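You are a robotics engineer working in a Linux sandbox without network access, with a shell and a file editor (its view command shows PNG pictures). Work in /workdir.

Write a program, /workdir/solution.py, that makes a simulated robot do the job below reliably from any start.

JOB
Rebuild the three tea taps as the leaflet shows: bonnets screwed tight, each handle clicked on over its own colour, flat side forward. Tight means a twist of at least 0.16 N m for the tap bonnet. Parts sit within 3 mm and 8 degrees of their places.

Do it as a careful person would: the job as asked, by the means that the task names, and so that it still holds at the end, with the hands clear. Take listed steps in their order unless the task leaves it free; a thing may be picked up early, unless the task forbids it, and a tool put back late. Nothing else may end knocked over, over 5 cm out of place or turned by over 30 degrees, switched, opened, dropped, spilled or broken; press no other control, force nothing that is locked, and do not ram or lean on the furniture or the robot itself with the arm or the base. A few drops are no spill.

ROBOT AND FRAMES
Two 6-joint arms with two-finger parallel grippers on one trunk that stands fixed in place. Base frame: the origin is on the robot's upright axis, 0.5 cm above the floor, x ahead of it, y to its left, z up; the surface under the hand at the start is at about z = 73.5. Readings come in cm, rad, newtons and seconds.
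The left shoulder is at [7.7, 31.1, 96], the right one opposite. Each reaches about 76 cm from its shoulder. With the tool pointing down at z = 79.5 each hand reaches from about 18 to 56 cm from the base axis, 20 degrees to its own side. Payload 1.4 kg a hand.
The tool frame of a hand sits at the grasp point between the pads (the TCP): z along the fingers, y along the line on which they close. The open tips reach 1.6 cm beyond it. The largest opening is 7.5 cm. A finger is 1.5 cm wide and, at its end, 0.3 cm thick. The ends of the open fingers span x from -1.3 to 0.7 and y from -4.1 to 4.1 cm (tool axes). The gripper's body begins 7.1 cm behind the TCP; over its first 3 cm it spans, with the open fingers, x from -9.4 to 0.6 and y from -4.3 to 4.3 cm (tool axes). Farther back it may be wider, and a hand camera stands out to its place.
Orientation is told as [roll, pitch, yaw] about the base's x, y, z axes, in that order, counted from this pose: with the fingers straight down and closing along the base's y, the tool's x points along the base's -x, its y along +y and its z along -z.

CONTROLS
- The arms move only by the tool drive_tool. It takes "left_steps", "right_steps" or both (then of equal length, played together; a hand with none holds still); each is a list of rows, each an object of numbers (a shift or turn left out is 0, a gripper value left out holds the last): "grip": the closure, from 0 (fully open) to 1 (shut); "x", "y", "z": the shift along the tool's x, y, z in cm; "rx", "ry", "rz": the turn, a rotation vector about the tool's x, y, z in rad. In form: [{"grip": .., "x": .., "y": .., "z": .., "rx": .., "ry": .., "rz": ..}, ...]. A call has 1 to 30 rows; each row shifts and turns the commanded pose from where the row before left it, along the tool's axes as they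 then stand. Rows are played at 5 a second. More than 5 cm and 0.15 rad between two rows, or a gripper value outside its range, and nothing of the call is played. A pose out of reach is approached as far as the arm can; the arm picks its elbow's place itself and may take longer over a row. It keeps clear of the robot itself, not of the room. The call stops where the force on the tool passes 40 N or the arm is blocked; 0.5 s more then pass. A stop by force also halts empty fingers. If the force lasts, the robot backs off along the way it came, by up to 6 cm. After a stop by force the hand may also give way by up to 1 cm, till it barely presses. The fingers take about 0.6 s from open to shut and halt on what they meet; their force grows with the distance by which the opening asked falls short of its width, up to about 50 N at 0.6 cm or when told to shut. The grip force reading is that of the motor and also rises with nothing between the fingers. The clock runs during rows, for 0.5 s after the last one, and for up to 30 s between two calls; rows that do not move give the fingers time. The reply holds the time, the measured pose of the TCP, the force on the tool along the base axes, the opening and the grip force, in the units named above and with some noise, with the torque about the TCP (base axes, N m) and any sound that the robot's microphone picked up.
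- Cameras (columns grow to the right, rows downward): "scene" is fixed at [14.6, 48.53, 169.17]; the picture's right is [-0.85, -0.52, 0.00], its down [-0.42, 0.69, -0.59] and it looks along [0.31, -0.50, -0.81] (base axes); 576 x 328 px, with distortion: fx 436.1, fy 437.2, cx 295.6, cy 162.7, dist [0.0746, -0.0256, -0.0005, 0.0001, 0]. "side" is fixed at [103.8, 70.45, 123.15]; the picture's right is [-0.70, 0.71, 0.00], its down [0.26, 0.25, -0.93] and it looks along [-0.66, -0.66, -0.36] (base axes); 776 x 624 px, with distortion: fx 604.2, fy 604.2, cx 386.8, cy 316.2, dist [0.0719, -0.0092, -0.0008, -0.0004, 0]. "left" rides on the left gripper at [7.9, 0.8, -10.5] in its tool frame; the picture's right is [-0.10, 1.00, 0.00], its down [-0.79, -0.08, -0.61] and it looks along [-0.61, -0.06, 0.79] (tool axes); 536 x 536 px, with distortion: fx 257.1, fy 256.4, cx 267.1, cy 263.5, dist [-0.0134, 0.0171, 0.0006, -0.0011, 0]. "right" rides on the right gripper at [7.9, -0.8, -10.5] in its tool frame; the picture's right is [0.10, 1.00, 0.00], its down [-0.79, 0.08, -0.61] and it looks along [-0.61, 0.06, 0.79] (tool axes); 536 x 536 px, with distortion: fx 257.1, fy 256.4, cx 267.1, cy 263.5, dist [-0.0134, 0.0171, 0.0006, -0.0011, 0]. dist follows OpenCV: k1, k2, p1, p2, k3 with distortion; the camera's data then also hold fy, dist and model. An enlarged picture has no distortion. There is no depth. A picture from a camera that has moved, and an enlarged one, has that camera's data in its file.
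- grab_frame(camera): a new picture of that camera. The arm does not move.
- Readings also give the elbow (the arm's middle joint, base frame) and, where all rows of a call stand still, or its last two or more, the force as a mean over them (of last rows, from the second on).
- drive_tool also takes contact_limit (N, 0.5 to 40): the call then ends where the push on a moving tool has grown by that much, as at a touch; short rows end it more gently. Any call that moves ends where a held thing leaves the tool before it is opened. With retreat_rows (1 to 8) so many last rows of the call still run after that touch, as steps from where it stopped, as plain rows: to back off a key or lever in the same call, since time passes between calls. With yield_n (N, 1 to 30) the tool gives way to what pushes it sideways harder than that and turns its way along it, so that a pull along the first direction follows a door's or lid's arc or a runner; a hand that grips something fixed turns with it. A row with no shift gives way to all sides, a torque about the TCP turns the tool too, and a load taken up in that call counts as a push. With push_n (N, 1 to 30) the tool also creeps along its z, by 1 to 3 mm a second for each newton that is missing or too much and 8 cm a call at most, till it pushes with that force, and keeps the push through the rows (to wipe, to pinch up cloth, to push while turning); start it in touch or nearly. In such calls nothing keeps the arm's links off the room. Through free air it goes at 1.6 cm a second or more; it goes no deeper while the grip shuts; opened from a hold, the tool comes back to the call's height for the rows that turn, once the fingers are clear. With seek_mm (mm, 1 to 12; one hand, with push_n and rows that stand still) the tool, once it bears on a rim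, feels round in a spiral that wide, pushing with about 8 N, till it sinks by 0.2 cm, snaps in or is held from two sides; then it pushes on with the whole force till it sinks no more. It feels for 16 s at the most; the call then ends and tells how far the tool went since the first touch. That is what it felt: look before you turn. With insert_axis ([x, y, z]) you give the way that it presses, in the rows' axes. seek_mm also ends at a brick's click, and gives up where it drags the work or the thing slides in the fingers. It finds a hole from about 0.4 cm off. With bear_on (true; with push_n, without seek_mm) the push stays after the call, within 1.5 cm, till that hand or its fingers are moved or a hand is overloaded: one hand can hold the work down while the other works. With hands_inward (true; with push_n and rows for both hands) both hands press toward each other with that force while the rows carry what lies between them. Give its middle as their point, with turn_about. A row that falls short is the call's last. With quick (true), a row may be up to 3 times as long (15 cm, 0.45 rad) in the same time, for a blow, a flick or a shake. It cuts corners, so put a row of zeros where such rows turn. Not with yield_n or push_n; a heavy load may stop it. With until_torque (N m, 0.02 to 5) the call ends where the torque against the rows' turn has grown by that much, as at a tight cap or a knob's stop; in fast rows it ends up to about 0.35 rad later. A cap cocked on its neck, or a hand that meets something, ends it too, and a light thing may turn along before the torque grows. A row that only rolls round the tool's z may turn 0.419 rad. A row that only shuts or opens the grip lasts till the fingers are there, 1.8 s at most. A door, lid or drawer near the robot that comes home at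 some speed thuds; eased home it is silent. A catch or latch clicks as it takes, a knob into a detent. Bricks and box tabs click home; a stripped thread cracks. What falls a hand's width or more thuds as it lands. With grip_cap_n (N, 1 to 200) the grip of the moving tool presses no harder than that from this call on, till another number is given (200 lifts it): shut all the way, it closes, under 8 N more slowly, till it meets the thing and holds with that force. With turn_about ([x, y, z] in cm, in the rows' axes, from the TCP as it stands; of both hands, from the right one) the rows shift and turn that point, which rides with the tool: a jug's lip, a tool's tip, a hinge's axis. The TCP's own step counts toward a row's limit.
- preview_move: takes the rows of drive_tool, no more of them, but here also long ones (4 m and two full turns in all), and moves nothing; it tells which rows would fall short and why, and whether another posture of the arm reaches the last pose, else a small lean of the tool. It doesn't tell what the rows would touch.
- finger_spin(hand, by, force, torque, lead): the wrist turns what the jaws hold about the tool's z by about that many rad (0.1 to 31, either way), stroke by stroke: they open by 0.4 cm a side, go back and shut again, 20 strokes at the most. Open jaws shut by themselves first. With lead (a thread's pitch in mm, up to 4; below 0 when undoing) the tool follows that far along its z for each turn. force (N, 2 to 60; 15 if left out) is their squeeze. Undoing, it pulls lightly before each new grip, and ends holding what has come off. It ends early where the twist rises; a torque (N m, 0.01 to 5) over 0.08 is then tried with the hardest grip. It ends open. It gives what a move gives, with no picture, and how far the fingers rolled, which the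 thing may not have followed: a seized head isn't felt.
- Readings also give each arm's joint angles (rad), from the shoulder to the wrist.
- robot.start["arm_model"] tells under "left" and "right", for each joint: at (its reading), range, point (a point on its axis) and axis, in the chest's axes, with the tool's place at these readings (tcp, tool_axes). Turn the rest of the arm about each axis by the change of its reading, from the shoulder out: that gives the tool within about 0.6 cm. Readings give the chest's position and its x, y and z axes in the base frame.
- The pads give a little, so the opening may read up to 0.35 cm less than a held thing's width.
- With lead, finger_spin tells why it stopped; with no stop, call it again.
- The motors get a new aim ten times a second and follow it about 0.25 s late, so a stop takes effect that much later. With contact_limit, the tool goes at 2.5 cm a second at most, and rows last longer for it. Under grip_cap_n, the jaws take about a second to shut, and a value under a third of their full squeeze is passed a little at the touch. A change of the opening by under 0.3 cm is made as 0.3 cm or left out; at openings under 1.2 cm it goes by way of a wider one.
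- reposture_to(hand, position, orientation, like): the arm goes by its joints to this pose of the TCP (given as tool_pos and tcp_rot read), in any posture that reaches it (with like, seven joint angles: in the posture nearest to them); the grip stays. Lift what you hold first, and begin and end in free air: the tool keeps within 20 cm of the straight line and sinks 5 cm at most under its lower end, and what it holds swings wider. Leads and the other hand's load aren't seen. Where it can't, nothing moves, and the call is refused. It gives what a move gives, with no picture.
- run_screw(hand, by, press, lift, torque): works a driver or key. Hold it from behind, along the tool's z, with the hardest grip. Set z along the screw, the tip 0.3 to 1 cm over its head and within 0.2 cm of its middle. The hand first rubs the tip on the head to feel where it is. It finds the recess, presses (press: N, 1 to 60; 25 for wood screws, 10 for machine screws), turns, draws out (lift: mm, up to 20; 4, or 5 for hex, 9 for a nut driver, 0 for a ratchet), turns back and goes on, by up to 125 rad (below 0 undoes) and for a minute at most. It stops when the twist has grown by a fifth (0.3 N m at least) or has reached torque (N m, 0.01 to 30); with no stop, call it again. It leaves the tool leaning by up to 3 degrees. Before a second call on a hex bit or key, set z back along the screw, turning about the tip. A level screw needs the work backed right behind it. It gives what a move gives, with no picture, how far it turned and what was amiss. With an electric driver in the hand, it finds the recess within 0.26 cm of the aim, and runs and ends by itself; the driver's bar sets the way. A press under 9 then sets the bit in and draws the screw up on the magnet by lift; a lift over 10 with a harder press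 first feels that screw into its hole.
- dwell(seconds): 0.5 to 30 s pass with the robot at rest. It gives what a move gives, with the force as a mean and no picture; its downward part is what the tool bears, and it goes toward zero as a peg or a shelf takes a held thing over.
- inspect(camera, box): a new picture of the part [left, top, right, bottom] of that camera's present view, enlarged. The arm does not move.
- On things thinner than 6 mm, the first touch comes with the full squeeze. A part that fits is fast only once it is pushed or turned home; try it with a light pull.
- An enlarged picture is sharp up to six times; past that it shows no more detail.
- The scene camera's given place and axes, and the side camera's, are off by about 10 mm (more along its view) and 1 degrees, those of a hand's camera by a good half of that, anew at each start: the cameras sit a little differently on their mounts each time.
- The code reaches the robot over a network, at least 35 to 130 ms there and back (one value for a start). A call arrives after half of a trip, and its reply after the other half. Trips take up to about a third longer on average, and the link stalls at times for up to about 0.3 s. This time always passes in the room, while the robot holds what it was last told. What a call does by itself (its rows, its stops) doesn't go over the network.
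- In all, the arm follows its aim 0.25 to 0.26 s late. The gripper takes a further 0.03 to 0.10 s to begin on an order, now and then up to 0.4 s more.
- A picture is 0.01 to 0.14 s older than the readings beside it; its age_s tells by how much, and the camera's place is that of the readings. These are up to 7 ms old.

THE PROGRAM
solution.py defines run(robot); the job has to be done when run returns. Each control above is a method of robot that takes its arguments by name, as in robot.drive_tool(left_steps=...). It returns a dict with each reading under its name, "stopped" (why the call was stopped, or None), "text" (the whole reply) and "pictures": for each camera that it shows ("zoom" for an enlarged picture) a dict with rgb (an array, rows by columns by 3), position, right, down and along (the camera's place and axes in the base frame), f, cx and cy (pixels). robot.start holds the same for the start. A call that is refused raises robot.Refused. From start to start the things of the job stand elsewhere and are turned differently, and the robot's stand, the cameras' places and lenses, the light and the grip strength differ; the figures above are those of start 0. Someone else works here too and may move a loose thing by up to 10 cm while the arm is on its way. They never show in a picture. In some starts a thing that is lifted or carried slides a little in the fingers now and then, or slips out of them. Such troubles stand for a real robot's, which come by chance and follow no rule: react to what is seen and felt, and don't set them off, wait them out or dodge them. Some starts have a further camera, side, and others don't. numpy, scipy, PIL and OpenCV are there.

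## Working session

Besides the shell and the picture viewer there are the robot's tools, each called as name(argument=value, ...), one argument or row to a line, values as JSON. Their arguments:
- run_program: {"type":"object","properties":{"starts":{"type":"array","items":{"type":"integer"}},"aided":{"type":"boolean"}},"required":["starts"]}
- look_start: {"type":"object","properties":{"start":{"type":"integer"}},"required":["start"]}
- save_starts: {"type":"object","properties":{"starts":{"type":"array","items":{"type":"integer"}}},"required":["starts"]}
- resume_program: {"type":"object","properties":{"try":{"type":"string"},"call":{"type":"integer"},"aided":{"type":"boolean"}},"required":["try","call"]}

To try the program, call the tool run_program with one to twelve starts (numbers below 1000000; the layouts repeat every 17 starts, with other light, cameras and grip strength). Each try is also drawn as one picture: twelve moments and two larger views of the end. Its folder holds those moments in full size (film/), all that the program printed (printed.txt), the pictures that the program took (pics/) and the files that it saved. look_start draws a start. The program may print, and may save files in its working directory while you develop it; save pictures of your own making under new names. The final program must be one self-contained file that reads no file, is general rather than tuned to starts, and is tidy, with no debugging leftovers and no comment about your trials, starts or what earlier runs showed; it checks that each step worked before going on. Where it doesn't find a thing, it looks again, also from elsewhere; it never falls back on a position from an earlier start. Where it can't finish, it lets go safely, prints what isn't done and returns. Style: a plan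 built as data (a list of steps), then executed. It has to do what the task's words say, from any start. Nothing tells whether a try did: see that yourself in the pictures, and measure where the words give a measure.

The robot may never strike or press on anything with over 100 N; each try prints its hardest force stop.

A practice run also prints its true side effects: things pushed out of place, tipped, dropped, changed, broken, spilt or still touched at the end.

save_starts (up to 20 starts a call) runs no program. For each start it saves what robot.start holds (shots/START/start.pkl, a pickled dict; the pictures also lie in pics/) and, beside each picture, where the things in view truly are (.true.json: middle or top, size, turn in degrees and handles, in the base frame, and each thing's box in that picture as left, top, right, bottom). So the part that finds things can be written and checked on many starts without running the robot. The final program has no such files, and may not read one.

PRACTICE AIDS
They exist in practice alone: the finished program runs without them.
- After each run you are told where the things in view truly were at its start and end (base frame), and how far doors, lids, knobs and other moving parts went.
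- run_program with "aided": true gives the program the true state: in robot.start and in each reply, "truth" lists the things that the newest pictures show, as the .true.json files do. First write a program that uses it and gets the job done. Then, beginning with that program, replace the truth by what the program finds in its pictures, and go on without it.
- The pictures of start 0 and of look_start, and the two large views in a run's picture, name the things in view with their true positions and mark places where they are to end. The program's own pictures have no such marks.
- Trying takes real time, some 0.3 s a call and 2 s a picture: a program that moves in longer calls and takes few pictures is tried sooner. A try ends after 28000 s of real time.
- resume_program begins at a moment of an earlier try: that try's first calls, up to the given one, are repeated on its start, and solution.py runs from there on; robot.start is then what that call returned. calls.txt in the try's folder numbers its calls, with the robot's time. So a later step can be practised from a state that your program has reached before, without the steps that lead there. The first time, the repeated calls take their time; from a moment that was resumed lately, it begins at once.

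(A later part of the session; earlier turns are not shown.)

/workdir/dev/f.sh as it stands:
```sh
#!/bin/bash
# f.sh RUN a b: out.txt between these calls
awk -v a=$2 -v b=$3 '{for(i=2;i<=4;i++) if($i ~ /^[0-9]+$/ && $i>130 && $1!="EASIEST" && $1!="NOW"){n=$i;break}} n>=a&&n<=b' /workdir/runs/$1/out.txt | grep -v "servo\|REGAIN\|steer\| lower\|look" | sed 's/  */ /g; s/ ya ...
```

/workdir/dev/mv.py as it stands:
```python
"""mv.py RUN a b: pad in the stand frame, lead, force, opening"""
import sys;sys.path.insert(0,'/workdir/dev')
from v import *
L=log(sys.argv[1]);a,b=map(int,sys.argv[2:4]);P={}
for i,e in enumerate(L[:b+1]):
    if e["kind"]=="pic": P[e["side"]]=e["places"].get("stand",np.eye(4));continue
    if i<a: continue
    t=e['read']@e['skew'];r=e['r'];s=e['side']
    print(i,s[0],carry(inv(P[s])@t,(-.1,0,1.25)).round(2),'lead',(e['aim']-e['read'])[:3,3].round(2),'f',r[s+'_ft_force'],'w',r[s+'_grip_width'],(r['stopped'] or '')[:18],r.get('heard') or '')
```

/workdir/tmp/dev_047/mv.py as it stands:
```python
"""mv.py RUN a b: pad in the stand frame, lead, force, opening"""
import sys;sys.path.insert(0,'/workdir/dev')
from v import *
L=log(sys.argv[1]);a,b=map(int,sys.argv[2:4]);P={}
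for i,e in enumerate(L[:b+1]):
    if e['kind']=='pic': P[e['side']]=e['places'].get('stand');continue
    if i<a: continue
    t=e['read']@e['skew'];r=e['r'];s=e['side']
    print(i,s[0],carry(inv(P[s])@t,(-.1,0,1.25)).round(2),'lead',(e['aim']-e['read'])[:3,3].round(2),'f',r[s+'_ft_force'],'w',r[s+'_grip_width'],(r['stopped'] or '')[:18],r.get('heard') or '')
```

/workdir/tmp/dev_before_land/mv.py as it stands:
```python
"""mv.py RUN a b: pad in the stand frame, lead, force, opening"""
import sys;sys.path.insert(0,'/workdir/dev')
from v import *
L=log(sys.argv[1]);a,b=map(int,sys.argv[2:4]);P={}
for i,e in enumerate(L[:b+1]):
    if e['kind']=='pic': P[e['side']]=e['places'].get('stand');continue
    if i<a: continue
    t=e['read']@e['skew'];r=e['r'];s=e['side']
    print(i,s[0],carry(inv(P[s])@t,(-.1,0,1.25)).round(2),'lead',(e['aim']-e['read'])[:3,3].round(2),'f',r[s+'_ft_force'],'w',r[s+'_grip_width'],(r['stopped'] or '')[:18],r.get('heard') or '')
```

run_program(
  starts=[408,409,410,411,412,413],
  aided=true,
)

```text
start 408: the program ran to its end; ended at 2469 s after 1974 calls; force stops 0; side effects: none; picture: runs/054_start408/film.png
truly, at the start (base frame, cm): rubber seat plug middle [45.0, 25.1, 76.1], turned -89.0 degrees; white stem middle [51.0, 25.2, 76.8], turned -89.0 degrees; steel spring middle [57.0, 25.2, 76.1], turned -89.0 degrees; rubber seat plug middle [45.1, 19.6, 76.1], turned -89.0 degrees; white stem middle [51.1, 19.7, 76.8], turned -89.0 degrees; steel spring middle [57.1, 19.7, 76.1], turned -89.0 degrees; rubber seat plug middle [45.1, 14.1, 76.1], turned -89.0 degrees; white stem middle [51.1, 14.2, 76.8], turned -89.0 degrees; steel spring middle [57.1, 14.2, 76.1], turned -89.0 degrees; tap bonnet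 middle [50.8, -27.1, 76.2], turned -61.0 degrees; red tap handle middle [61.7, -27.3, 77.9], turned -61.0 degrees; tap bonnet middle [53.4, -31.9, 76.2], turned -61.0 degrees; yellow tap handle middle [64.4, -32.1, 77.9], turned -61.0 degrees; tap bonnet middle [56.0, -36.7, 76.2], turned -61.0 degrees; green tap handle middle [59.1, -22.5, 77.9], turned -61.0 degrees; kitchen roll middle [60.6, 46.2, 85.4], turned -91.0 degrees
truly, at the end (base frame, cm): rubber seat plug middle [50.3, -3.7, 82.0], turned -121.0 degrees; white stem middle [50.3, -3.6, 84.6], turned -137.0 degrees; steel spring middle [52.3, 1.1, 75.2], turned 107.0 degrees; rubber seat plug middle [50.5, 5.8, 81.9], turned -92.0 degrees; white stem middle [52.1, 1.1, 75.2], turned -82.0 degrees; steel spring middle [50.2, -13.1, 84.2], turned -135.0 degrees; rubber seat plug middle [50.1, -13.2, 81.9], turned -125.0 degrees; white stem middle [50.1, -13.2, 84.6], turned -118.0 degrees; steel spring middle [50.2, -3.6, 84.3], turned -160.0 degrees; tap bonnet middle [50.3, -3.7, 84.3], turned -21.0 degrees; red tap handle middle [61.7, -27.3, 77.9], turned -61.0 degrees; tap bonnet middle [50.1, -13.2, 84.3], turned -31.0 degrees; yellow tap handle middle [50.3, -3.7, 89.0], turned -91.0 degrees; tap bonnet middle [56.0, -36.7, 76.2], turned -61.0 degrees; green tap handle middle [50.1, -13.2, 89.0], turned -92.0 degrees; kitchen roll middle [60.6, 46.2, 85.4], turned -91.0 degrees
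Giving up on a step: no stem for the red tap is to be found
Not done: fit red spring
Not done: fit red bonnet
Not done: tighten red bonnet
Not done: fit red handle
Not done: click red handle

start 409: the program ran to its end; ended at 2912 s after 2494 calls; force stops 0; side effects: none; picture: runs/054_start409/film.png
truly, at the start (base frame, cm): rubber seat plug middle [46.1, 24.6, 76.9], turned -95.0 degrees; white stem middle [52.1, 24.1, 77.6], turned -95.0 degrees; steel spring middle [58.0, 23.5, 76.9], turned -95.0 degrees; rubber seat plug middle [45.6, 19.2, 76.9], turned -95.0 degrees; white stem middle [51.5, 18.6, 77.6], turned -95.0 degrees; steel spring middle [57.5, 18.0, 76.9], turned -95.0 degrees; rubber seat plug middle [45.0, 13.7, 76.9], turned -95.0 degrees; white stem middle [51.0, 13.1, 77.6], turned -95.0 degrees; steel spring middle [57.0, 12.6, 76.9], turned -95.0 degrees; tap bonnet middle [39.4, -31.0, 77.0], turned -115.0 degrees; red tap handle middle [45.7, -40.0, 78.7], turned -115.0 degrees; tap bonnet middle [37.1, -36.0, 77.0], turned -115.0 degrees; yellow tap handle middle [43.3, -45.0, 78.7], turned -115.0 degrees; tap bonnet middle [34.7, -41.0, 77.0], turned -115.0 degrees; green tap handle middle [48.0, -35.0, 78.7], turned -115.0 degrees; blue peg board middle [41.6, -38.1, 75.6], turned -115.0 degrees
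truly, at the end (base frame, cm): rubber seat plug middle [52.0, 1.0, 82.7], turned -51.0 degrees; white stem middle [49.7, -18.0, 85.4], turned -135.0 degrees; rubber seat plug middle [50.8, -8.5, 82.8], turned -109.0 degrees; white stem middle [50.8, -8.5, 85.4], turned 126.0 degrees; steel spring middle [51.9, 1.0, 85.0], turned -92.0 degrees; rubber seat plug middle [49.7, -17.9, 82.8], turned -136.0 degrees; white stem middle [52.0, 1.0, 85.4], turned 120.0 degrees; steel spring middle [50.7, -8.4, 85.1], turned -135.0 degrees; tap bonnet middle [52.0, 1.0, 85.1], turned -30.0 degrees; red tap handle middle [52.0, 1.0, 89.8], turned -96.0 degrees; tap bonnet middle [50.8, -8.5, 85.1], turned -29.0 degrees; yellow tap handle middle [50.8, -8.5, 89.8], turned -98.0 degrees; tap bonnet middle [49.7, -17.9, 85.1], turned -68.0 degrees; green tap handle middle [49.7, -17.9, 89.8], turned -97.0 degrees; blue peg board middle [41.6, -38.1, 75.6], turned -115.0 degrees; blue drain board middle [51.5, 18.5, 75.3], turned -95.0 degrees

start 410: the program ran to its end; ended at 4631 s after 3152 calls; force stops 0; side effects: none; picture: runs/054_start410/film.png
truly, at the start (base frame, cm): rubber seat plug middle [45.9, 28.8, 75.7], turned -92.0 degrees; white stem middle [51.9, 28.6, 76.3], turned -92.0 degrees; steel spring middle [57.9, 28.5, 75.7], turned -92.0 degrees; rubber seat plug middle [45.7, 23.3, 75.7], turned -92.0 degrees; white stem middle [51.7, 23.1, 76.3], turned -92.0 degrees; steel spring middle [57.7, 23.0, 75.7], turned -92.0 degrees; rubber seat plug middle [45.6, 17.8, 75.7], turned -92.0 degrees; white stem middle [51.6, 17.6, 76.3], turned -92.0 degrees; steel spring middle [57.6, 17.5, 75.7], turned -92.0 degrees; tap bonnet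 middle [54.0, -26.3, 75.8], turned -103.0 degrees; red tap handle middle [62.0, -33.8, 77.5], turned -103.0 degrees; tap bonnet middle [52.7, -31.6, 75.8], turned -103.0 degrees; yellow tap handle middle [60.7, -39.1, 77.5], turned -103.0 degrees; tap bonnet middle [51.5, -37.0, 75.8], turned -103.0 degrees; green tap handle middle [63.2, -28.4, 77.5], turned -103.0 degrees; kitchen roll middle [62.8, 43.0, 85.0], turned -93.0 degrees
truly, at the end (base frame, cm): rubber seat plug middle [50.9, -6.5, 81.5], turned -140.0 degrees; white stem middle [50.8, -6.4, 84.1], turned -128.0 degrees; steel spring middle [50.3, -15.9, 83.8], turned -147.0 degrees; rubber seat plug middle [51.4, 3.0, 81.5], turned -120.0 degrees; white stem middle [50.4, -16.0, 84.1], turned -134.0 degrees; steel spring middle [51.2, 3.0, 83.8], turned 42.0 degrees; rubber seat plug middle [50.4, -16.0, 81.5], turned -123.0 degrees; white stem middle [51.4, 3.0, 84.1], turned 47.0 degrees; steel spring middle [50.8, -6.4, 83.8], turned -117.0 degrees; tap bonnet middle [51.3, 3.0, 83.8], turned -71.0 degrees; red tap handle middle [34.1, -17.4, 76.7], turned -130.0 degrees; tap bonnet middle [32.8, -16.0, 75.2], turned 114.0 degrees; yellow tap handle middle [67.3, -42.6, 74.7], turned -123.0 degrees; tap bonnet middle [50.8, -6.5, 83.8], turned -71.0 degrees; green tap handle middle [63.1, -28.5, 77.5], turned -103.0 degrees; blue drain board middle [51.7, 23.1, 74.1], turned -92.0 degrees
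Giving up on a step: the bonnet did not stay where it was laid
Giving up on a step: no handle for the red tap is to be found
Giving up on a step: the handle needs another grip
Not done: fit green bonnet
Not done: tighten green bonnet
Not done: fit red handle
Not done: click red handle
Not done: fit yellow handle
Not done: click yellow handle
Not done: fit green handle
Not done: click green handle

start 411: the program ran to its end; ended at 2613 s after 2089 calls; force stops 0; side effects: none; picture: runs/054_start411/film.png
truly, at the start (base frame, cm): rubber seat plug middle [42.5, 34.6, 76.2], turned -90.0 degrees; white stem middle [48.5, 34.7, 76.8], turned -90.0 degrees; steel spring middle [54.5, 34.7, 76.2], turned -90.0 degrees; rubber seat plug middle [42.5, 29.1, 76.2], turned -90.0 degrees; white stem middle [48.5, 29.2, 76.8], turned -90.0 degrees; steel spring middle [54.5, 29.2, 76.2], turned -90.0 degrees; rubber seat plug middle [42.5, 23.6, 76.2], turned -90.0 degrees; white stem middle [48.5, 23.7, 76.8], turned -90.0 degrees; steel spring middle [54.5, 23.7, 76.2], turned -90.0 degrees; tap bonnet middle [55.1, -22.3, 76.3], turned -52.0 degrees; red tap handle middle [66.0, -20.8, 78.0], turned -52.0 degrees; tap bonnet middle [58.5, -26.7, 76.3], turned -52.0 degrees; yellow tap handle middle [69.3, -25.1, 78.0], turned -52.0 degrees; tap bonnet middle [61.8, -31.0, 76.3], turned -52.0 degrees; green tap handle middle [62.6, -16.5, 78.0], turned -52.0 degrees; blue drain board middle [48.5, 29.2, 74.6], turned -90.0 degrees
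truly, at the end (base frame, cm): rubber seat plug middle [49.0, 13.1, 82.0], turned -123.0 degrees; white stem middle [51.3, -5.7, 84.6], turned -18.0 degrees; steel spring middle [50.1, 3.7, 84.3], turned -127.0 degrees; rubber seat plug middle [50.1, 3.7, 82.0], turned -120.0 degrees; white stem middle [50.2, 3.6, 84.6], turned -132.0 degrees; steel spring middle [49.0, 13.2, 84.3], turned -18.0 degrees; rubber seat plug middle [51.3, -5.7, 82.0], turned -109.0 degrees; white stem middle [49.0, 13.1, 84.6], turned -18.0 degrees; steel spring middle [51.2, -5.7, 84.3], turned -122.0 degrees; tap bonnet middle [51.3, -5.8, 84.3], turned -110.0 degrees; red tap handle middle [49.0, 13.1, 89.0], turned -82.0 degrees; tap bonnet middle [49.0, 13.1, 84.3], turned -3.0 degrees; yellow tap handle middle [50.1, 3.7, 89.0], turned 97.0 degrees; tap bonnet middle [50.1, 3.7, 84.3], turned 23.0 degrees; green tap handle middle [51.3, -5.8, 89.0], turned -83.0 degrees; blue drain board middle [48.5, 29.2, 74.6], turned -90.0 degrees

start 412: the program ran to its end; ended at 2582 s after 2058 calls; force stops 0; side effects: none; picture: runs/054_start412/film.png
truly, at the start (base frame, cm): rubber seat plug middle [44.4, 37.3, 75.5], turned -79.0 degrees; white stem middle [50.3, 38.4, 76.2], turned -79.0 degrees; steel spring middle [56.2, 39.6, 75.5], turned -79.0 degrees; rubber seat plug middle [45.5, 31.9, 75.5], turned -79.0 degrees; white stem middle [51.4, 33.0, 76.2], turned -79.0 degrees; steel spring middle [57.2, 34.2, 75.5], turned -79.0 degrees; rubber seat plug middle [46.5, 26.5, 75.5], turned -79.0 degrees; white stem middle [52.4, 27.6, 76.2], turned -79.0 degrees; steel spring middle [58.3, 28.8, 75.5], turned -79.0 degrees; tap bonnet middle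 [43.3, -18.2, 75.6], turned -71.0 degrees; red tap handle middle [54.0, -20.3, 77.3], turned -71.0 degrees; tap bonnet middle [45.1, -23.4, 75.6], turned -71.0 degrees; yellow tap handle middle [55.9, -25.5, 77.3], turned -71.0 degrees; tap bonnet middle [46.9, -28.6, 75.6], turned -71.0 degrees; green tap handle middle [52.2, -15.1, 77.3], turned -71.0 degrees; kitchen roll middle [54.7, 55.2, 84.8], turned -83.0 degrees
truly, at the end (base frame, cm): rubber seat plug middle [49.9, 13.9, 81.3], turned -116.0 degrees; white stem middle [49.8, 14.0, 84.0], turned -133.0 degrees; steel spring middle [51.1, 4.5, 83.7], turned -114.0 degrees; rubber seat plug middle [50.9, 4.5, 81.3], turned -110.0 degrees; white stem middle [51.0, 4.5, 84.0], turned -122.0 degrees; steel spring middle [61.8, 16.4, 74.1], turned -28.0 degrees; rubber seat plug middle [52.0, -4.9, 81.3], turned -107.0 degrees; white stem middle [52.0, -4.9, 84.0], turned -119.0 degrees; steel spring middle [52.1, -5.0, 83.7], turned -117.0 degrees; tap bonnet middle [43.2, -18.2, 75.6], turned -71.0 degrees; red tap handle middle [54.0, -20.3, 77.3], turned -71.0 degrees; tap bonnet middle [52.0, -5.0, 83.7], turned -26.0 degrees; yellow tap handle middle [51.0, 4.5, 88.4], turned -84.0 degrees; tap bonnet middle [51.0, 4.5, 83.7], turned 9.0 degrees; green tap handle middle [52.0, -5.0, 88.4], turned -84.0 degrees; blue drain board middle [51.3, 33.0, 73.9], turned -79.0 degrees
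Giving up on a step: no spring for the red tap is to be found
Not done: fit red spring
Not done: fit red bonnet
Not done: tighten red bonnet
Not done: fit red handle
Not done: click red handle

start 413: the program ran to its end; ended at 3720 s after 2484 calls; force stops 0; side effects: none; picture: runs/054_start413/film.png
truly, at the start (base frame, cm): rubber seat plug middle [47.6, 31.9, 75.5], turned -85.0 degrees; white stem middle [53.5, 32.4, 76.1], turned -85.0 degrees; steel spring middle [59.5, 33.0, 75.5], turned -85.0 degrees; rubber seat plug middle [48.1, 26.4, 75.5], turned -85.0 degrees; white stem middle [54.0, 27.0, 76.1], turned -85.0 degrees; steel spring middle [60.0, 27.5, 75.5], turned -85.0 degrees; rubber seat plug middle [48.6, 20.9, 75.5], turned -85.0 degrees; white stem middle [54.6, 21.5, 76.1], turned -85.0 degrees; steel spring middle [60.5, 22.1, 75.5], turned -85.0 degrees; tap bonnet middle [42.3, -24.4, 75.6], turned -100.0 degrees; red tap handle middle [50.7, -31.4, 77.3], turned -100.0 degrees; tap bonnet middle [41.4, -29.8, 75.6], turned -100.0 degrees; yellow tap handle middle [49.8, -36.8, 77.3], turned -100.0 degrees; tap bonnet middle [40.5, -35.2, 75.6], turned -100.0 degrees; green tap handle middle [51.7, -26.0, 77.3], turned -100.0 degrees; kitchen roll middle [55.3, 48.6, 84.8], turned -87.0 degrees
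truly, at the end (base frame, cm): rubber seat plug middle [48.2, 7.6, 81.3], turned -115.0 degrees; white stem middle [48.8, -1.9, 83.9], turned -133.0 degrees; steel spring middle [49.4, -11.4, 83.6], turned -136.0 degrees; rubber seat plug middle [48.8, -1.9, 81.3], turned -113.0 degrees; white stem middle [49.4, -11.4, 83.9], turned -117.0 degrees; steel spring middle [48.3, 7.6, 83.6], turned -92.0 degrees; rubber seat plug middle [49.3, -11.4, 81.3], turned -124.0 degrees; white stem middle [48.2, 7.6, 83.9], turned 81.0 degrees; steel spring middle [48.7, -1.9, 83.6], turned -122.0 degrees; tap bonnet middle [48.2, 7.6, 83.6], turned -96.0 degrees; red tap handle middle [48.2, 7.6, 88.3], turned 94.0 degrees; tap bonnet middle [35.8, -28.3, 75.1], turned -21.0 degrees; yellow tap handle middle [48.8, -1.9, 88.3], turned -87.0 degrees; tap bonnet middle [48.8, -1.9, 83.6], turned -69.0 degrees; green tap handle middle [51.7, -26.0, 77.3], turned -100.0 degrees; blue peg board middle [46.3, -30.6, 74.2], turned -100.0 degrees
Giving up on a step: no hand can take the bonnet
Not done: fit green bonnet
Not done: tighten green bonnet
Not done: fit green handle
Not done: click green handle
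```

```bash
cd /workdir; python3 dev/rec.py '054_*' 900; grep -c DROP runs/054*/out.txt
```

```text
== 408
22 fit plug g: DROP(-5,18,11) ?plu [1@57 .80 0°] r2/38/0.4
186 seat plug r: DROP(-1,29,8) ?ste [1@216 .82 0°] l5/48/0.5
485 fit spring g: DROP(7,23,10) ?spr [1@518 .47 0°] l7/43/0.7
701 fit spring r: thud807 <811 a part did not stay> ?ste [1@825 .53 99°] [3@836 .66 98°] [19@923 .65 98°] [21@936 .58 99°] <1242 no stem for to be found> <1248 no stem for to be found> <1254 no stem for to be found> <1260 no stem for to be found> <1266 no stem for to be found> <1272 no stem for to be found> <1278 no stem for to be found> <1284 no stem for to be found> <1290 no stem for to be found>
1827 fit handle g: DROP(8,-19,10) ?han [1@1856 .55 101°] l12/-52/16. r12/183/3.6 LAY2.1/85/-2 r12/58/1.0
== 409
66 fit plug y: DROP(-2,22,12) ?plu [1@103 .76 177°] l1/38/0.5
193 seat plug r: DROP(0,21,6) ?ste [1@234 .71 99°] l3/53/0.7
550 fit stem y: DROP(-3,26,12) ?ste [1@589 .69 99°] l4/-62/7.5 l5/98/3.4 <599 stem not where> ?ste [1@617 .56 92°] l4/73/6.2 l5/98/3.4 LAY1.1/99/0 l5/73/0.8
857 fit spring y: DROP(4,22,9) ?spr [1@891 .38 91°] l8/38/0.6
980 fit spring r: <995 a part did not stay> ?ste <1018 spring has moved fingers> LAY1.4/0/0 r7/33/0.8 <1051 fingers missed spring> l7/28/0.8 <1065 spring not where> ?spr [1@1079 .47 0°] l7/28/0.7
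1370 fit bonnet y: DROP(-14,-28,12) thud1387 ?bon [1@1402 .71 0°] r10/23/0.3
1855 fit handle r: DROP(2,-22,16) thud1869 ?han [1@1890 .72 84°] r13/188/3.2 LAY1.7/85/0 r13/73/0.9 <1942 handle has moved fingers> thud2012 <2020 a part did not stay> ?han [6@2064 .65 90°] r13/-52/5.1 r13/183/3.7 LAY1.5/93/0 r13/73/8.2 r13/98/6.4 LAY1.1/93/0 r13/98/15. LAY1.1/93/0 r13/73/13. r13/98/12. LAY1.2/93/0 r13/73/1.2 <2214 handle has moved fingers> LAY1.2/93/0 r13/73/1.0
== 410
59 fit plug y: DROP(-6,29,7) ?plu [1@99 .84 0°] l0/33/0.4
180 seat plug r: DROP(0,21,10) ?ste [1@216 .78 99°] l4/48/0.6
441 fit stem r: thud485 <488 a part did not stay> ?ste [4@518 .79 99°] l5/73/3.9 l5/93/3.6 LAY1.1/99/0 l5/73/0.8
654 fit spring y: <659 spring not where> ?spr [1@677 .13 5°] [39@829 .55 89°] l8/38/0.5 DROP(5,24,6) ?spr [1@871 .53 1°] l8/38/0.5
932 fit spring r: <937 spring needs another grip> l7/68/2.3 l7/68/2.3 now9.06/14°
1027 fit bonnet r: ?spr DROP(4,-21,10) ?bon [1@1112 .64 118°] r9/33/0.3
1328 fit bonnet y: DROP(1,-30,6) ?bon [1@1366 .73 0°] r11/23/0.1
1572 fit bonnet g: LAY1.2/90/0 <1588 bonnet slipped out fingers> ?bon [1@1602 .55 120°] r10/93/3.1 LAY0.8/90/0 <1630 bonnet did not stay where laid> ?bon [1@1644 .58 119°] r10/93/3.1 LAY0.8/90/0 <1675 bonnet did not stay where laid> ?bon [1@1689 .59 119°] r10/93/3.1 LAY0.8/90/0 <1718 bonnet did not stay where laid> ?bon [1@1732 .59 119°] r10/93/3.1 LAY0.8/90/0 <1760 bonnet did not stay where laid> ?bon [1@1774 .59 119°] r10/93/3.1 LAY0.8/90/0 <1802 bonnet did not stay where laid> ?bon [1@1816 .56 119°] r10/93/3.1 LAY0.8/90/0 <1843 bonnet did not stay where laid> ?bon [1@1857 .59 119°] r10/93/3.1 LAY0.8/90/0 <1887 bonnet did not stay where laid> ?bon [1@1901 .59 119°] r10/93/3.1 LAY0.9/90/0 <1934 bonnet did not stay where laid> ?bon [1@1948 .57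 119°] r10/93/3.1 LAY0.8/90/0 <1978 bonnet did not stay where laid>
1993 fit handle r: DROP(12,-27,8) ?han [1@2030 .76 93°] r13/-47/4.8 r13/-77/3.9 LAY1.6/93/0 <2057 handle did not stay where laid> ?han [10@2112 .48 90° FALSE] r13/58/1.4 <2119 handle not where> ?han [8@2165 .49 75° FALSE] r13/-62/8.1 r13/98/3.4 <2173 handle not where> ?han [7@2216 .36 6°] [16@2253 .45 84°] r13/53/1.4 <2262 handle not where> ?han [8@2308 .45 76° FALSE] r13/-62/5.8 r13/98/3.3 <2315 handle not where> ?han [17@2399 .57 91° FALSE] r13/138/4.5 <2406 handle not where> ?han [1@2424 .25 94°] [10@2462 .25 93°] [19@2500 .29 91°] [32@2552 .42 92° FALSE] r13/188/3.8 <2559 handle not where> ?han [33@2711 .37 8°] <2881 no handle for to be found> <2887 no handle for to be found>
2902 fit handle y: [62@2881 .36 76° FALSE] <2909 handle not where> ?han [5@2940 .35 100°] [10@2960 .49 102°] r14/148/4.8 <2974 fingers missed handle> r14/148/5.6 <2997 fingers missed handle> r14/148/5.7 <3017 fingers missed handle> r14/148/5.7 <3037 fingers missed handle> r14/148/5.8 <3055 fingers missed handle> r14/148/5.8 <3074 fingers missed handle> r14/148/6.6 <3094 fingers missed handle> r14/138/7.5 <3113 fingers missed handle> r14/148/5.1 <3125 handle needs another grip>
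== 411
20 fit plug g: DROP(-4,32,9) ?plu [1@58 .82 0°] l2/33/0.5
184 seat plug r: DROP(2,31,8) ?ste [1@214 .84 0°] l5/38/0.4 DROP(1,20,7) ?ste [1@249 .75 99°] l3/38/0.3
534 fit spring g: thud637 <641 a part did not stay> ?ste [1@657 .45 99°] [2@661 .44 98°] [10@705 .57 103°] l3/73/10. l3/103/9.5 LAY1.3/99/0 l3/73/2.6 l3/73/2.6 <789 stem askew> r3/28/0.2 ?spr [4@859 .37 89°] l8/38/0.5
924 fit spring y: DROP(8,23,9) ?spr [1@956 .49 2°] l6/23/0.3
1097 fit bonnet r: DROP(3,-23,10) thud1114 ?bon [1@1133 .50 113°] r10/43/0.5
1552 fit bonnet g: <1559 bonnet not where> ?bon [1@1573 .58 24°] r9/28/0.6
1877 fit handle y: DROP(16,-31,10) ?han [1@1921 .56 85°] r14/-52/5.2 r14/-72/3.8
== 412
92 fit plug r: DROP(0,26,9) ?plu [1@121 .82 1°] l0/18/0.0
165 seat plug r: DROP(4,24,7) ?ste [1@194 .82 0°] l5/33/0.3
393 fit stem r: DROP(3,35,6) ?ste l3/8/0.4 <425 stem not where> ?ste l3/8/0.4 <441 stem not where> ?ste [37@623 .80 97°] l3/123/4.1 LAY1.7/99/0 l3/68/1.2
699 fit spring g: DROP(11,14,9) ?spr [9@771 .48 89°] [12@785 .16 4°] [64@1064 .16 9° FALSE] l8/38/0.5
1294 fit spring r: <1293 no spring for to be found> <1299 no spring for to be found> <1305 no spring for to be found> <1311 no spring for to be found> <1317 no spring for to be found> <1323 no spring for to be found> <1329 no spring for to be found> <1335 no spring for to be found> <1341 no spring for to be found> <1347 no spring for to be found>
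1567 fit bonnet g: DROP(-7,-24,9) ?bon [1@1599 .49 0°] r10/28/0.2
1828 fit handle y: DROP(1,-30,13) ?han [1@1863 .68 93°] r14/-47/4.7 r14/-87/3.8 LAY1.6/93/0 r14/73/1.2
== 413
18 fit plug g: DROP(2,21,11) thud34 ?plu [1@53 .78 0°] l2/43/0.5
377 fit stem y: DROP(5,34,10) ?ste r3/18/0.9 <413 stem not where> ?ste [49@713 .78 1°] l3/33/0.2
755 fit stem r: DROP(5,23,7) ?ste l5/18/0.5 <793 stem not where> ?ste l5/18/0.5 <809 stem not where> ?ste [9@867 .74 98°] l5/118/3.9 LAY1.5/99/0 l5/73/10. l5/98/8.5 LAY1.2/99/0 l5/68/1.2
977 fit spring g: DROP(12,14,10) ?spr [1@1010 .42 3°] l6/43/0.6
1433 fit bonnet y: DROP(-8,-26,14) thud1449 ?bon [2@1468 .53 119°] r11/23/0.3
1667 fit bonnet g: <1672 bonnet not where> ?bon [1@1686 .51 166°] r10/133/3.7 <1693 bonnet not where> ?bon [1@1707 .40 122°] [10@1744 .45 120°] r10/93/3.2 <1751 bonnet not where> ?bon [1@1765 .27 166°] [10@1801 .30 121°] [19@1837 .53 122°] r10/98/3.3 <1844 bonnet not where> ?bon [1@1858 .27 122°] [10@1894 .29 121°] [19@1930 .47 125°] [50@2081 .43 123° FALSE] l10/98/17. <2129 fingers missed bonnet> <2135 no hand can take bonnet> <2141 no hand can take bonnet> <2148 no hand can take bonnet> <2154 no hand can take bonnet> <2160 no hand can take bonnet>
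2175 fit handle r: DROP(3,-24,16) ?han [1@2209 .67 94°] r13/183/5.9 LAY2.3/93/2 r13/73/1.4 <2266 handle has moved fingers> LAY1.3/93/0 r13/68/1.0
runs/054_start408/out.txt:4
runs/054_start409/out.txt:6
runs/054_start410/out.txt:6
runs/054_start411/out.txt:6
runs/054_start412/out.txt:6
runs/054_start413/out.txt:6
```

```bash
cd /workdir && bash dev/f.sh 054_start408 740 812 | cut -c1-170 | tail -22; echo; bash dev/f.sh 054_start411 570 642 | cut -c1-170 | tail -22; python3 dev/mv.py 054_start408 797 809 | cut -c1-120;  python3 dev/mv.py 054_start411 627 639 | cut -c1-120
```

```text
 ease -0.08 [ 0.01 0. -0.12] 0.13 0.40
 760 spring left 0.46 214 moved [-0. -0.01 0.01] [-0.65 0.04 1.09] alt 0 TRUE [50.1, 6.1, 84.7] tilt 5 d [ 0.7 -0.1 -0.9]
 SWAY 761 [-0.3 -0.01 -0.01] 0.24 TRUE [50.2, 6.0, 84.6] tilt 5 d [ 0.5 0.1 -0.5]
 ease -0.08 [-0.04 0. -0.12] 0.34 0.20
 771 spring left 0.46 199 moved [-0.01 0. 0. ] [0.11 0.02 0.87] alt 0 TRUE [50.2, 6.1, 84.7] tilt 4 d [ 0.6 -0.2 -0.9]
 SWAY 772 [-0.27 0.02 -0.02] 0.21 TRUE [50.3, 6.0, 84.6] tilt 4 d [ 0.4 0.1 -0.4]
 ease -0.08 [-0.06 0.07 -0.1 ] 0.46 1.40
 783 spring left 0.45 210 moved [-0.02 0.03 0.03] [-0.43 -0.21 1.1 ] alt 0 TRUE [50.2, 6.1, 84.7] tilt 4 d [ 0.6 -0.2 -0.9]
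 SWAY 784 [-0.26 0.01 -0.01] 0.21 TRUE [50.3, 6.0, 84.6] tilt 4 d [ 0.4 0. -0.5]
 ease 0.30 [-0.06 0.05 1.01] 0.12 2.00
 789 spring left 0.43 219 moved [ 0.04 -0.04 -0.04] [0.34 0.36 0.21] alt 0 TRUE [50.3, 6.0, 85.8] tilt 4 d [ 0.6 -0.2 -0.9]
 ease 0.30 [-0.11 -0.02 0.8 ] 0.10 1.90
 794 spring left 0.45 160 moved [-0.02 0.01 0.03] [-0.71 -0.63 0.53] alt 0 TRUE [50.2, 6.0, 85.6] tilt 4 d [ 0.6 -0.2 -0.9]
 ease -0.08 [-0.1 -0. -0.06] 0.38 0.40
 804 spring left 0.45 184 moved [ 0. 0.01 -0.01] [0.85 0.45 0.56] alt 0 TRUE [50.2, 6.0, 84.7] tilt 3 d [ 0.7 -0.2 -0.8]
 SWAY 805 [-0.16 -0.02 -0.01] 0.17 TRUE [50.3, 5.9, 84.6] tilt 2 d [ 0.4 0.1 -0.4]
 !! 807 837.00 None thud
 810 spring stand 0.03 133 moved [0.03 0.01 0.08] [-0.3 1.58 -1.93] alt 0 TRUE [50.3, -3.6, 84.3] tilt 0 d [ 0.6 9.4 -0.3]
 811 stem stand 0.16 110 moved [-0.48 1.32 -0.28] [-31.58 -16.33 19.43] alt 40 TRUE [52.1, 1.1, 75.2] tilt 98 d [-1.7 6.2 8.8]
TROUBLE 811 a part did not stay in the red tap
STEP 12 call 812 fit spring red attempt 1
 SEARCH stem [0.03 9.56 9.04]

 LOWERED 0 0 10.44
 578 spring left 0.43 278 moved [-0.02 0.03 0.02] [-0.54 -0.58 0.01] alt 0 TRUE [51.3, -5.7, 85.5] tilt 1 d [ 0.3 0.1 -0.3]
 ease -0.08 [-0.02 0.17 -0.05] 0.18 0.20
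 584 spring left 0.40 221 moved [-0.01 -0. 0. ] [-0.02 -0.24 -0.1 ] alt 0 TRUE [51.3, -5.6, 84.3] tilt 1 d [ 0.3 0.1 -0.3]
 ease -0.08 [ 0.03 -0.08 -0.05] 0.27 0.60
 595 spring left 0.43 86 moved [-0. 0. -0.] [-0.16 -0.06 -0.02] alt 0 TRUE [51.3, -5.9, 84.3] tilt 1 d [ 0.3 0.1 -0.3]
 ease -0.08 [-0.1 0.02 -0.06] 0.59 0.80
 605 spring left 0.43 207 moved [-0.04 -0. -0.23] [ 1.5 1.66 -0.25] alt 0 TRUE [51.2, -5.8, 84.3] tilt 1 d [ 0.3 0.1 -0.5]
 ease -0.08 [-0.09 0.1 -0.04] 0.12 0.60
 621 spring left 0.42 226 moved [ 0.05 -0.04 -0.01] [-0.33 -0.72 -0.19] alt 0 TRUE [51.3, -5.6, 84.5] tilt 1 d [ 0.3 -0. -0.5]
 ease -0.08 [-0.04 -0.03 -0.04] 0.45 1.30
 634 spring left 0.39 139 moved [-0.02 -0.03 -0.02] [ 0.48 1.05 -0.04] alt 0 TRUE [51.3, -5.8, 84.5] tilt 1 d [ 0.2 -0. -0.5]
 SWAY 635 [0.04 0.03 0. ] 0.66 TRUE [51.3, -5.8, 84.6] tilt 0 d [ 0.3 0.1 -0.3]
 !! 637 728.80 None thud, thud
 640 spring stand 0.07 144 moved [-0.05 0. -0.09] [-1.51 -1.47 -5.93] alt 0 TRUE [43.1, 1.2, 74.8] tilt 90 d [ 8.4 -7. 9.1]
 641 stem stand 0.23 94 moved [ 0.32 0.25 -0.4 ] [ -18.29 -5.28 -119.41] alt 4 TRUE [50.2, 3.6, 84.6] tilt 0 d [ 1.6 -9. -0.6]
TROUBLE 641 a part did not stay in the green tap
STEP 10 call 642 fit spring green attempt 1
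 SEARCH stem [-0.1 -9.42 9.04]
798 l [ 0.37  9.2  11.82] lead [-0.    0.17 -0.81] f [0.2, -0.9, 0.7] w 1.45  
799 l [ 0.35  9.22 11.58] lead [ 0.03  0.21 -0.81] f [-0.2, -0.8, 0.7] w 1.45  
800 l [ 0.3   9.24 11.32] lead [ 0.09  0.22 -0.8 ] f [0.2, 0.7, 0.6] w 1.45  
801 l [ 0.27  9.26 11.13] lead [ 0.16  0.23 -0.72] f [0.8, 0.1, -0.1] w 1.45  
802 l [ 0.32  9.25 11.07] lead [ 0.18  0.25 -0.72] f [0.2, 0.9, 1.0] w 1.45  
803 l [ 0.28  9.27 10.86] lead [ 0.26  0.25 -0.63] f [-0.4, -0.1, 0.4] w 1.45  
807 l [ 0.41  9.19 10.86] lead [ 0.13  0.32 -0.66] f [0.7, -0.1, 0.4] w 2.84  thud
808 l [ 0.33  9.23 14.17] lead [ 0.22 -0.15  1.15] f [0.0, 0.3, -0.8] w 2.84  
627 l [-0.04 -9.44 11.95] lead [-0.2  -0.28 -0.77] f [2.0, -1.1, 1.0] w 1.44  
628 l [-0.05 -9.51 11.66] lead [-0.18 -0.28 -0.74] f [0.1, 0.1, 0.8] w 1.44  
629 l [ 0.   -9.59 11.68] lead [-0.23 -0.24 -0.89] f [-1.6, 1.5, 0.3] w 1.44  
630 l [ 0.02 -9.6  11.68] lead [-0.28 -0.19 -1.06] f [0.4, -0.3, 0.4] w 1.44  
631 l [-0.04 -9.56 11.34] lead [-0.26 -0.18 -0.89] f [0.9, 0.3, 1.1] w 1.44  
632 l [-0.04 -9.6  11.29] lead [-0.26 -0.13 -0.94] f [0.9, -0.4, 0.4] w 1.44  
633 l [-0.08 -9.57 11.17] lead [-0.22 -0.11 -0.88] f [-1.2, -0.1, 1.3] w 1.44  
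637 l [-0.04 -9.51 11.01] lead [-0.21 -0.12 -0.68] f [1.3, -1.2, 0.1] w 2.85  thud, thud
638 l [-0.12 -9.44 14.26] lead [ 0.18 -0.16  1.34] f [-0.7, 0.1, -1.8] w 2.85  
```

```bash
cd /workdir && bash dev/f.sh 054_start408 701 760 | cut -c1-170; grep -n "look 7[0-9][0-9]\|look 80" runs/054_start408/out.txt | cut -c1-110; python3 dev/v.py 054_start408 760 761 805 -h 420; cat dev/fling.py | head -30; cat dev/rel5.py | head -30
```

```text
STEP 12 call 701 fit spring red attempt 0
 EASIEST left 6 28 -170 0.36
 709 spring drain board 0.44 208 moved [ 0.92 -0.57 -0.35] [0.08 3.06 0.52] alt 4 TRUE [58.8, 15.5, 76.1] tilt 0 d [ 0.5 0.1 -0.8]
 closed 715 1.45 [ 0.23 -0.09 -0.01]
 720 stem stand 0.83 170 moved [-0.02 0.02 0.02] [ 0.03 0.06 -0. ] alt 0 TRUE [50.5, 5.9, 84.6] tilt 0 d [ 0.4 0.3 -0.3]
 NOW [0.03 0.06 9.04] 0 -20
 721 spring left 0.45 304 moved [-0.06 0.01 0.09] [ 0.12 -0.47 1.67] alt 0 TRUE [50.6, 6.1, 91.6] tilt 5 d [ 0.7 0. -0.8]
 726 spring left 0.45 309 moved [-0.05 0.03 0.03] [-0.44 -0.1 1.21] alt 0 TRUE [50.1, 6.0, 89.3] tilt 4 d [ 0.6 0.1 -0.8]
 LOWERED 0 0 10.41
 742 spring left 0.42 275 moved [ 0.04 -0.03 -0.01] [-0.18 -0.54 2.46] alt 0 TRUE [50.2, 6.1, 85.8] tilt 4 d [ 0.6 -0. -0.8]
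 ease -0.08 [-0.12 -0.02 -0.12] 0.09 0.50
 748 spring left 0.42 210 moved [ 0.05 -0.04 -0.06] [1.6 0.83 0.69] alt 0 TRUE [50.1, 6.1, 84.7] tilt 3 d [ 0.6 -0.1 -0.9]
 ease -0.08 [ 0.01 0. -0.12] 0.13 0.40
 760 spring left 0.46 214 moved [-0. -0.01 0.01] [-0.65 0.04 1.09] alt 0 TRUE [50.1, 6.1, 84.7] tilt 5 d [ 0.7 -0.1 -0.9]
53:   look 80 stand 0.63 653 shift [-0.01  0.   -0.03] [0.02 0.02 0.01]
604:   look 703 drain board 0.85 151 shift [-0.25 -0.31  0.22] [1.21 0.26 0.14]
605:   look 708 drain board 0.84 170 shift [0.03 0.   0.07] [ 0.13 -0.05 -0.09]
610:   look 719 stand 0.64 545 shift [-0.3   0.09 -0.12] [-0.84  0.96 -0.13]
614:   look 723 stand 0.65 584 shift [-0.02 -0.03 -0.07] [-0.07  0.07  0.11]
616:   look 725 stand 0.66 594 shift [-0.01 -0.03  0.01] [-0.07 -0.06 -0.08]
636:   look 743 stand 0.65 628 shift [-0.05 -0.01  0.03] [-0.01  0.04  0.1 ]
647:   look 751 stand 0.65 623 shift [ 0.01 -0.06 -0.04] [-0.14  0.04 -0.02]
663:   look 764 stand 0.65 623 shift [0.02 0.01 0.01] [-0.04  0.    0.04]
677:   look 775 stand 0.65 620 shift [-0.04 -0.05  0.  ] [-0.08  0.01 -0.13]
692:   look 787 stand 0.65 619 shift [0.04 0.   0.02] [-0.03  0.02  0.01]
697:   look 792 stand 0.65 619 shift [-0.02  0.01 -0.04] [0.01 0.   0.04]
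702:   look 797 stand 0.65 614 shift [0.01 0.02 0.04] [ 0.01  0.09 -0.06]
716:   look 806 stand 0.65 619 shift [-0.01  0.01  0.02] [-0.05  0.    0.04]
718:   look 809 stand 0.66 606 shift [ 0.03 -0.02  0.06] [ 0.05 -0.07 -0.07]
import sys;sys.path.insert(0,'/workdir/dev')
from v import *
import collections
C=collections.defaultdict(lambda:[0,0])
for d in sorted(glob.glob('/workdir/runs/'+sys.argv[1])):
    L=log(d.split('/')[-1])
    def tr(e,n,spot):
        T=[t for t in (e.get('truth') or e.get('r',{}).get('truth') or []) if n in t['name'] and norm(spot-t['centre'])<4.5]
        return T[0] if T else None
    prev=None;pw=0
    for i,e in enumerate(L):
        if e['kind']!='move': continue
        w=e['r'][e['side']+'_grip_width']
        if prev is not None and prev['side']==e['side'] and 1.35<pw<1.56 and w>1.58:
            pad=carry(prev['read']@prev['skew'],(-.1,0,1.25))
            a,b=tr(prev,'stem',pad),tr(prev,'spring',pad)
            if a and b:
                x,y=tr(e,'stem',pad),tr(e,'spring',pad);dz=b['centre'][2]-a['centre'][2]+.3
                c=C[int(np.digitize(dz,[.15,.35,.65])),min(b['tilt'],3),int(np.digitize(a['tilt'],[.5,1.5]))];c[0]+=not(x and y and x['tilt']<12);c[1]+=1
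        prev,pw=e,w
for dz in range(4): print(['<=.1','.2-.3','.4-.6','>.6'][dz],' | '.join('spring t%d: '%t+' '.join('%d/%d'%tuple(C[dz,t,s]) for s in range(3)) for t in range(4)))
import sys;sys.path.insert(0,'/workdir/dev')
from v import *
import pickle
R=sum((pickle.load(open('/workdir/tmp/'+f,'rb')) for f in sys.argv[1:]),[])
rows=[]
for r in R:
    p=r['L'][-2];tool=p['read']@p['skew'];W=turn(UP*yaw_of(tool));cam=tool@p['mount']
    at=[a_ for n,on,a_,_ in p['parts'] if on==p['side']][0];bel=tool@at
    st=p['places']['stand'];miss=(carry(bel,(0,0,1))-carry(st,(0,9.5*r['tap'],10.36)))@W
    d=np.subtract(r['a']['centre'],r['b']['centre'])@W
    ray=unit(carry(bel,(0,0,1))-cam[:3,3])
    w=lambda x:(x+180)%360-180
    r.update(d=d,miss=miss,el=-np.arcsin(ray[2])/DEG,ry=w(r['a']['yaw']-r['b']['yaw']),ty=w(r['a']['yaw']+90-yaw_of(tool)/DEG),w=p['w'],side=p['side'])
    r['d2']=np.subtract(r['c']['centre'],r['f']['centre'])@W if not r['fling'] else np.full(3,np.nan)
for name,G in (('nat',[r for r in R if r['run'][:3] in('040','041','042')]),('oldnat',[r for r in R if r['run'][:3] in('030','031','032')]),('x8',[r for r in R if r['run'][:3] in('027','029')])):
    if not G: continue
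    D=np.array([r['d'] for r in G]);M=np.array([r['miss'] for r in G]);D2=np.array([r['d2'] for r in G])
    print(name,len(G),sum(r['fling'] for r in G),'d',D.mean(0),D.std(0),'miss',M.mean(0),M.std(0),'d-miss sd',(D-M).std(0),'after',np.nanmean(D2,0),np.nanstd(D2,0))
    print('  el',np.percentile([r['el'] for r in G],[0,10,25,50,75,100]),'ecc',np.unique(norm(D[:,:2],axis=1).round(2),return_counts=True))
for r in R:
    if r['fling']: print(r['run'],r['first'],r['tap'],'d',r['d'].round(2),'miss',r['miss'].round(2),'el %d ry %d ty %d w %.2f'%(r['el'],r['ry'],r['ty'],r['w']),'tilts',r['a']['tilt'],r['b']['tilt'])
```

View /workdir/tmp/a.png

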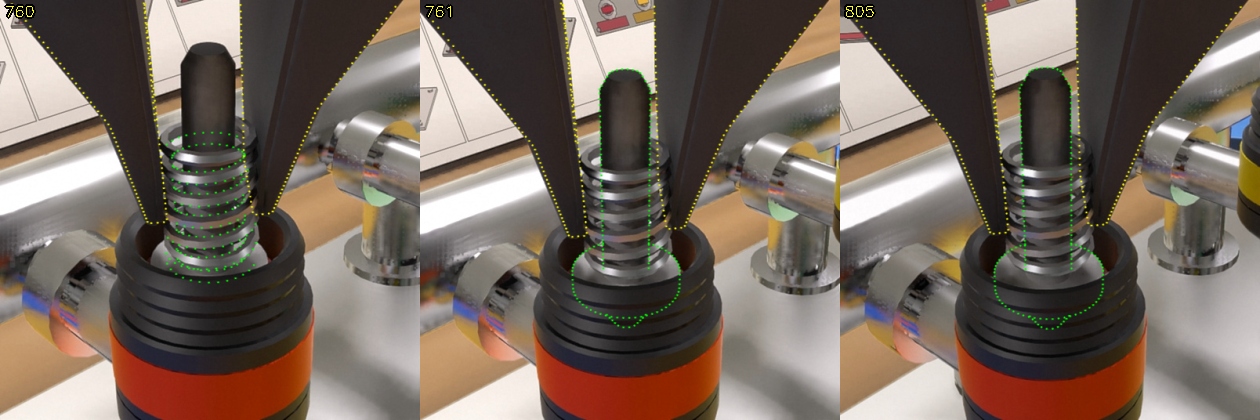

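```bash
cd /workdir; cat > dev/sz.py <<'EOF'
import glob,re,sys
import numpy as np
np.set_printoptions(precision=1,suppress=True)
rows=[]
for g in sys.argv[1:]:
  for f in sorted(glob.glob(f'/workdir/runs/{g}/out.txt')):
    seq=[];bias=None;phase='';
    for l in open(f):
        m=re.match(r'\s*examine (\d+) (\w+) ([a-z ]+) (-?[\d.]+) (\d+) moved \[(.*?)\] \[(.*?)\] alt (\d+) TRUE.*tilt (\d+).* d \[(.*)\]',l)
        if 'EASIEST' in l: seq=[];phase='rest'
        if 'closed' in l: phase='hover'
        if 'LOWERED' in l: phase='low'
        if ' ease ' in l: phase='land'
        if m and m[2]=='spring' and m[3]!='stand' or m and m[2]=='spring' and phase=='rest':
            seq.append((phase,int(m[1]),float(m[4]),int(m[5]),np.array(m[6].split(),float),np.array(m[10].split(),float),int(m[9])))
        s=re.match(r'\s*SWAY (\d+).*tilt (\d+).* d \[(.*)\]',l)
        if s: bias=np.array(s[3].split(),float);st=int(s[2])
        if m and m[2]=='spring' and m[3]=='stand' and phase=='land':
            rows.append((f.split('/')[-2],seq,bias,st,float(m[4])<.2));phase=''
print(len(rows),'releases',sum(r[4] for r in rows),'flings')
E=np.array([r[1][-1][5]-r[2] for r in rows]);print('err mean',E.mean(0).round(2).tolist(),'sd',E.std(0).round(2).tolist(),np.unique(E[:,2].round(1),return_counts=True))
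print('landings',np.bincount([sum(s[0]=='land' for s in r[1]) for r in rows]))
for ph in('rest','hover','low','land'):
    M=np.array([s[4][2] for r in rows for s in r[1] if s[0]==ph]);S=np.array([s[2] for r in rows for s in r[1] if s[0]==ph])
    print(ph,len(M),'down>.12',(M<-.12).sum(),'up>.12',(M>.12).sum(),'support',np.percentile(S,[0,5,25,50,95]).round(2).tolist())
for r,e in zip(rows,E):
    if abs(e[2]+.1)>.15 or abs(e[:2]).max()>.25 or r[4] or any(abs(s[4][2])>.12 for s in r[1]):
        print(r[0],'FLING'*r[4],'err',e,'stemtilt',r[3],'|',' '.join('%s%d:%.2f%s'%(s[0][0:2],s[1],s[2],'(%+.2f)'%s[4][2] if abs(s[4][2])>.08 else '') for s in r[1][:4]+[s for s in r[1][4:] if abs(s[4][2])>.08]))
EOF
python3 dev/sz.py '047*' '05[234]*'
```

```text
128 releases 5 flingsTraceback (most recent call last):
  File "/workdir/dev/sz.py", line 21, in <module>
    E=np.array([r[1][-1][5]-r[2] for r in rows]);print('err mean',E.mean(0).round(2).tolist(),'sd',E.std(0).round(2).tolist(),np.unique(E[:,2].round(1),return_counts=True))
                ~~~~~~~~~~~^~~~~
TypeError: unsupported operand type(s) for -: 'float' and 'NoneType'
```

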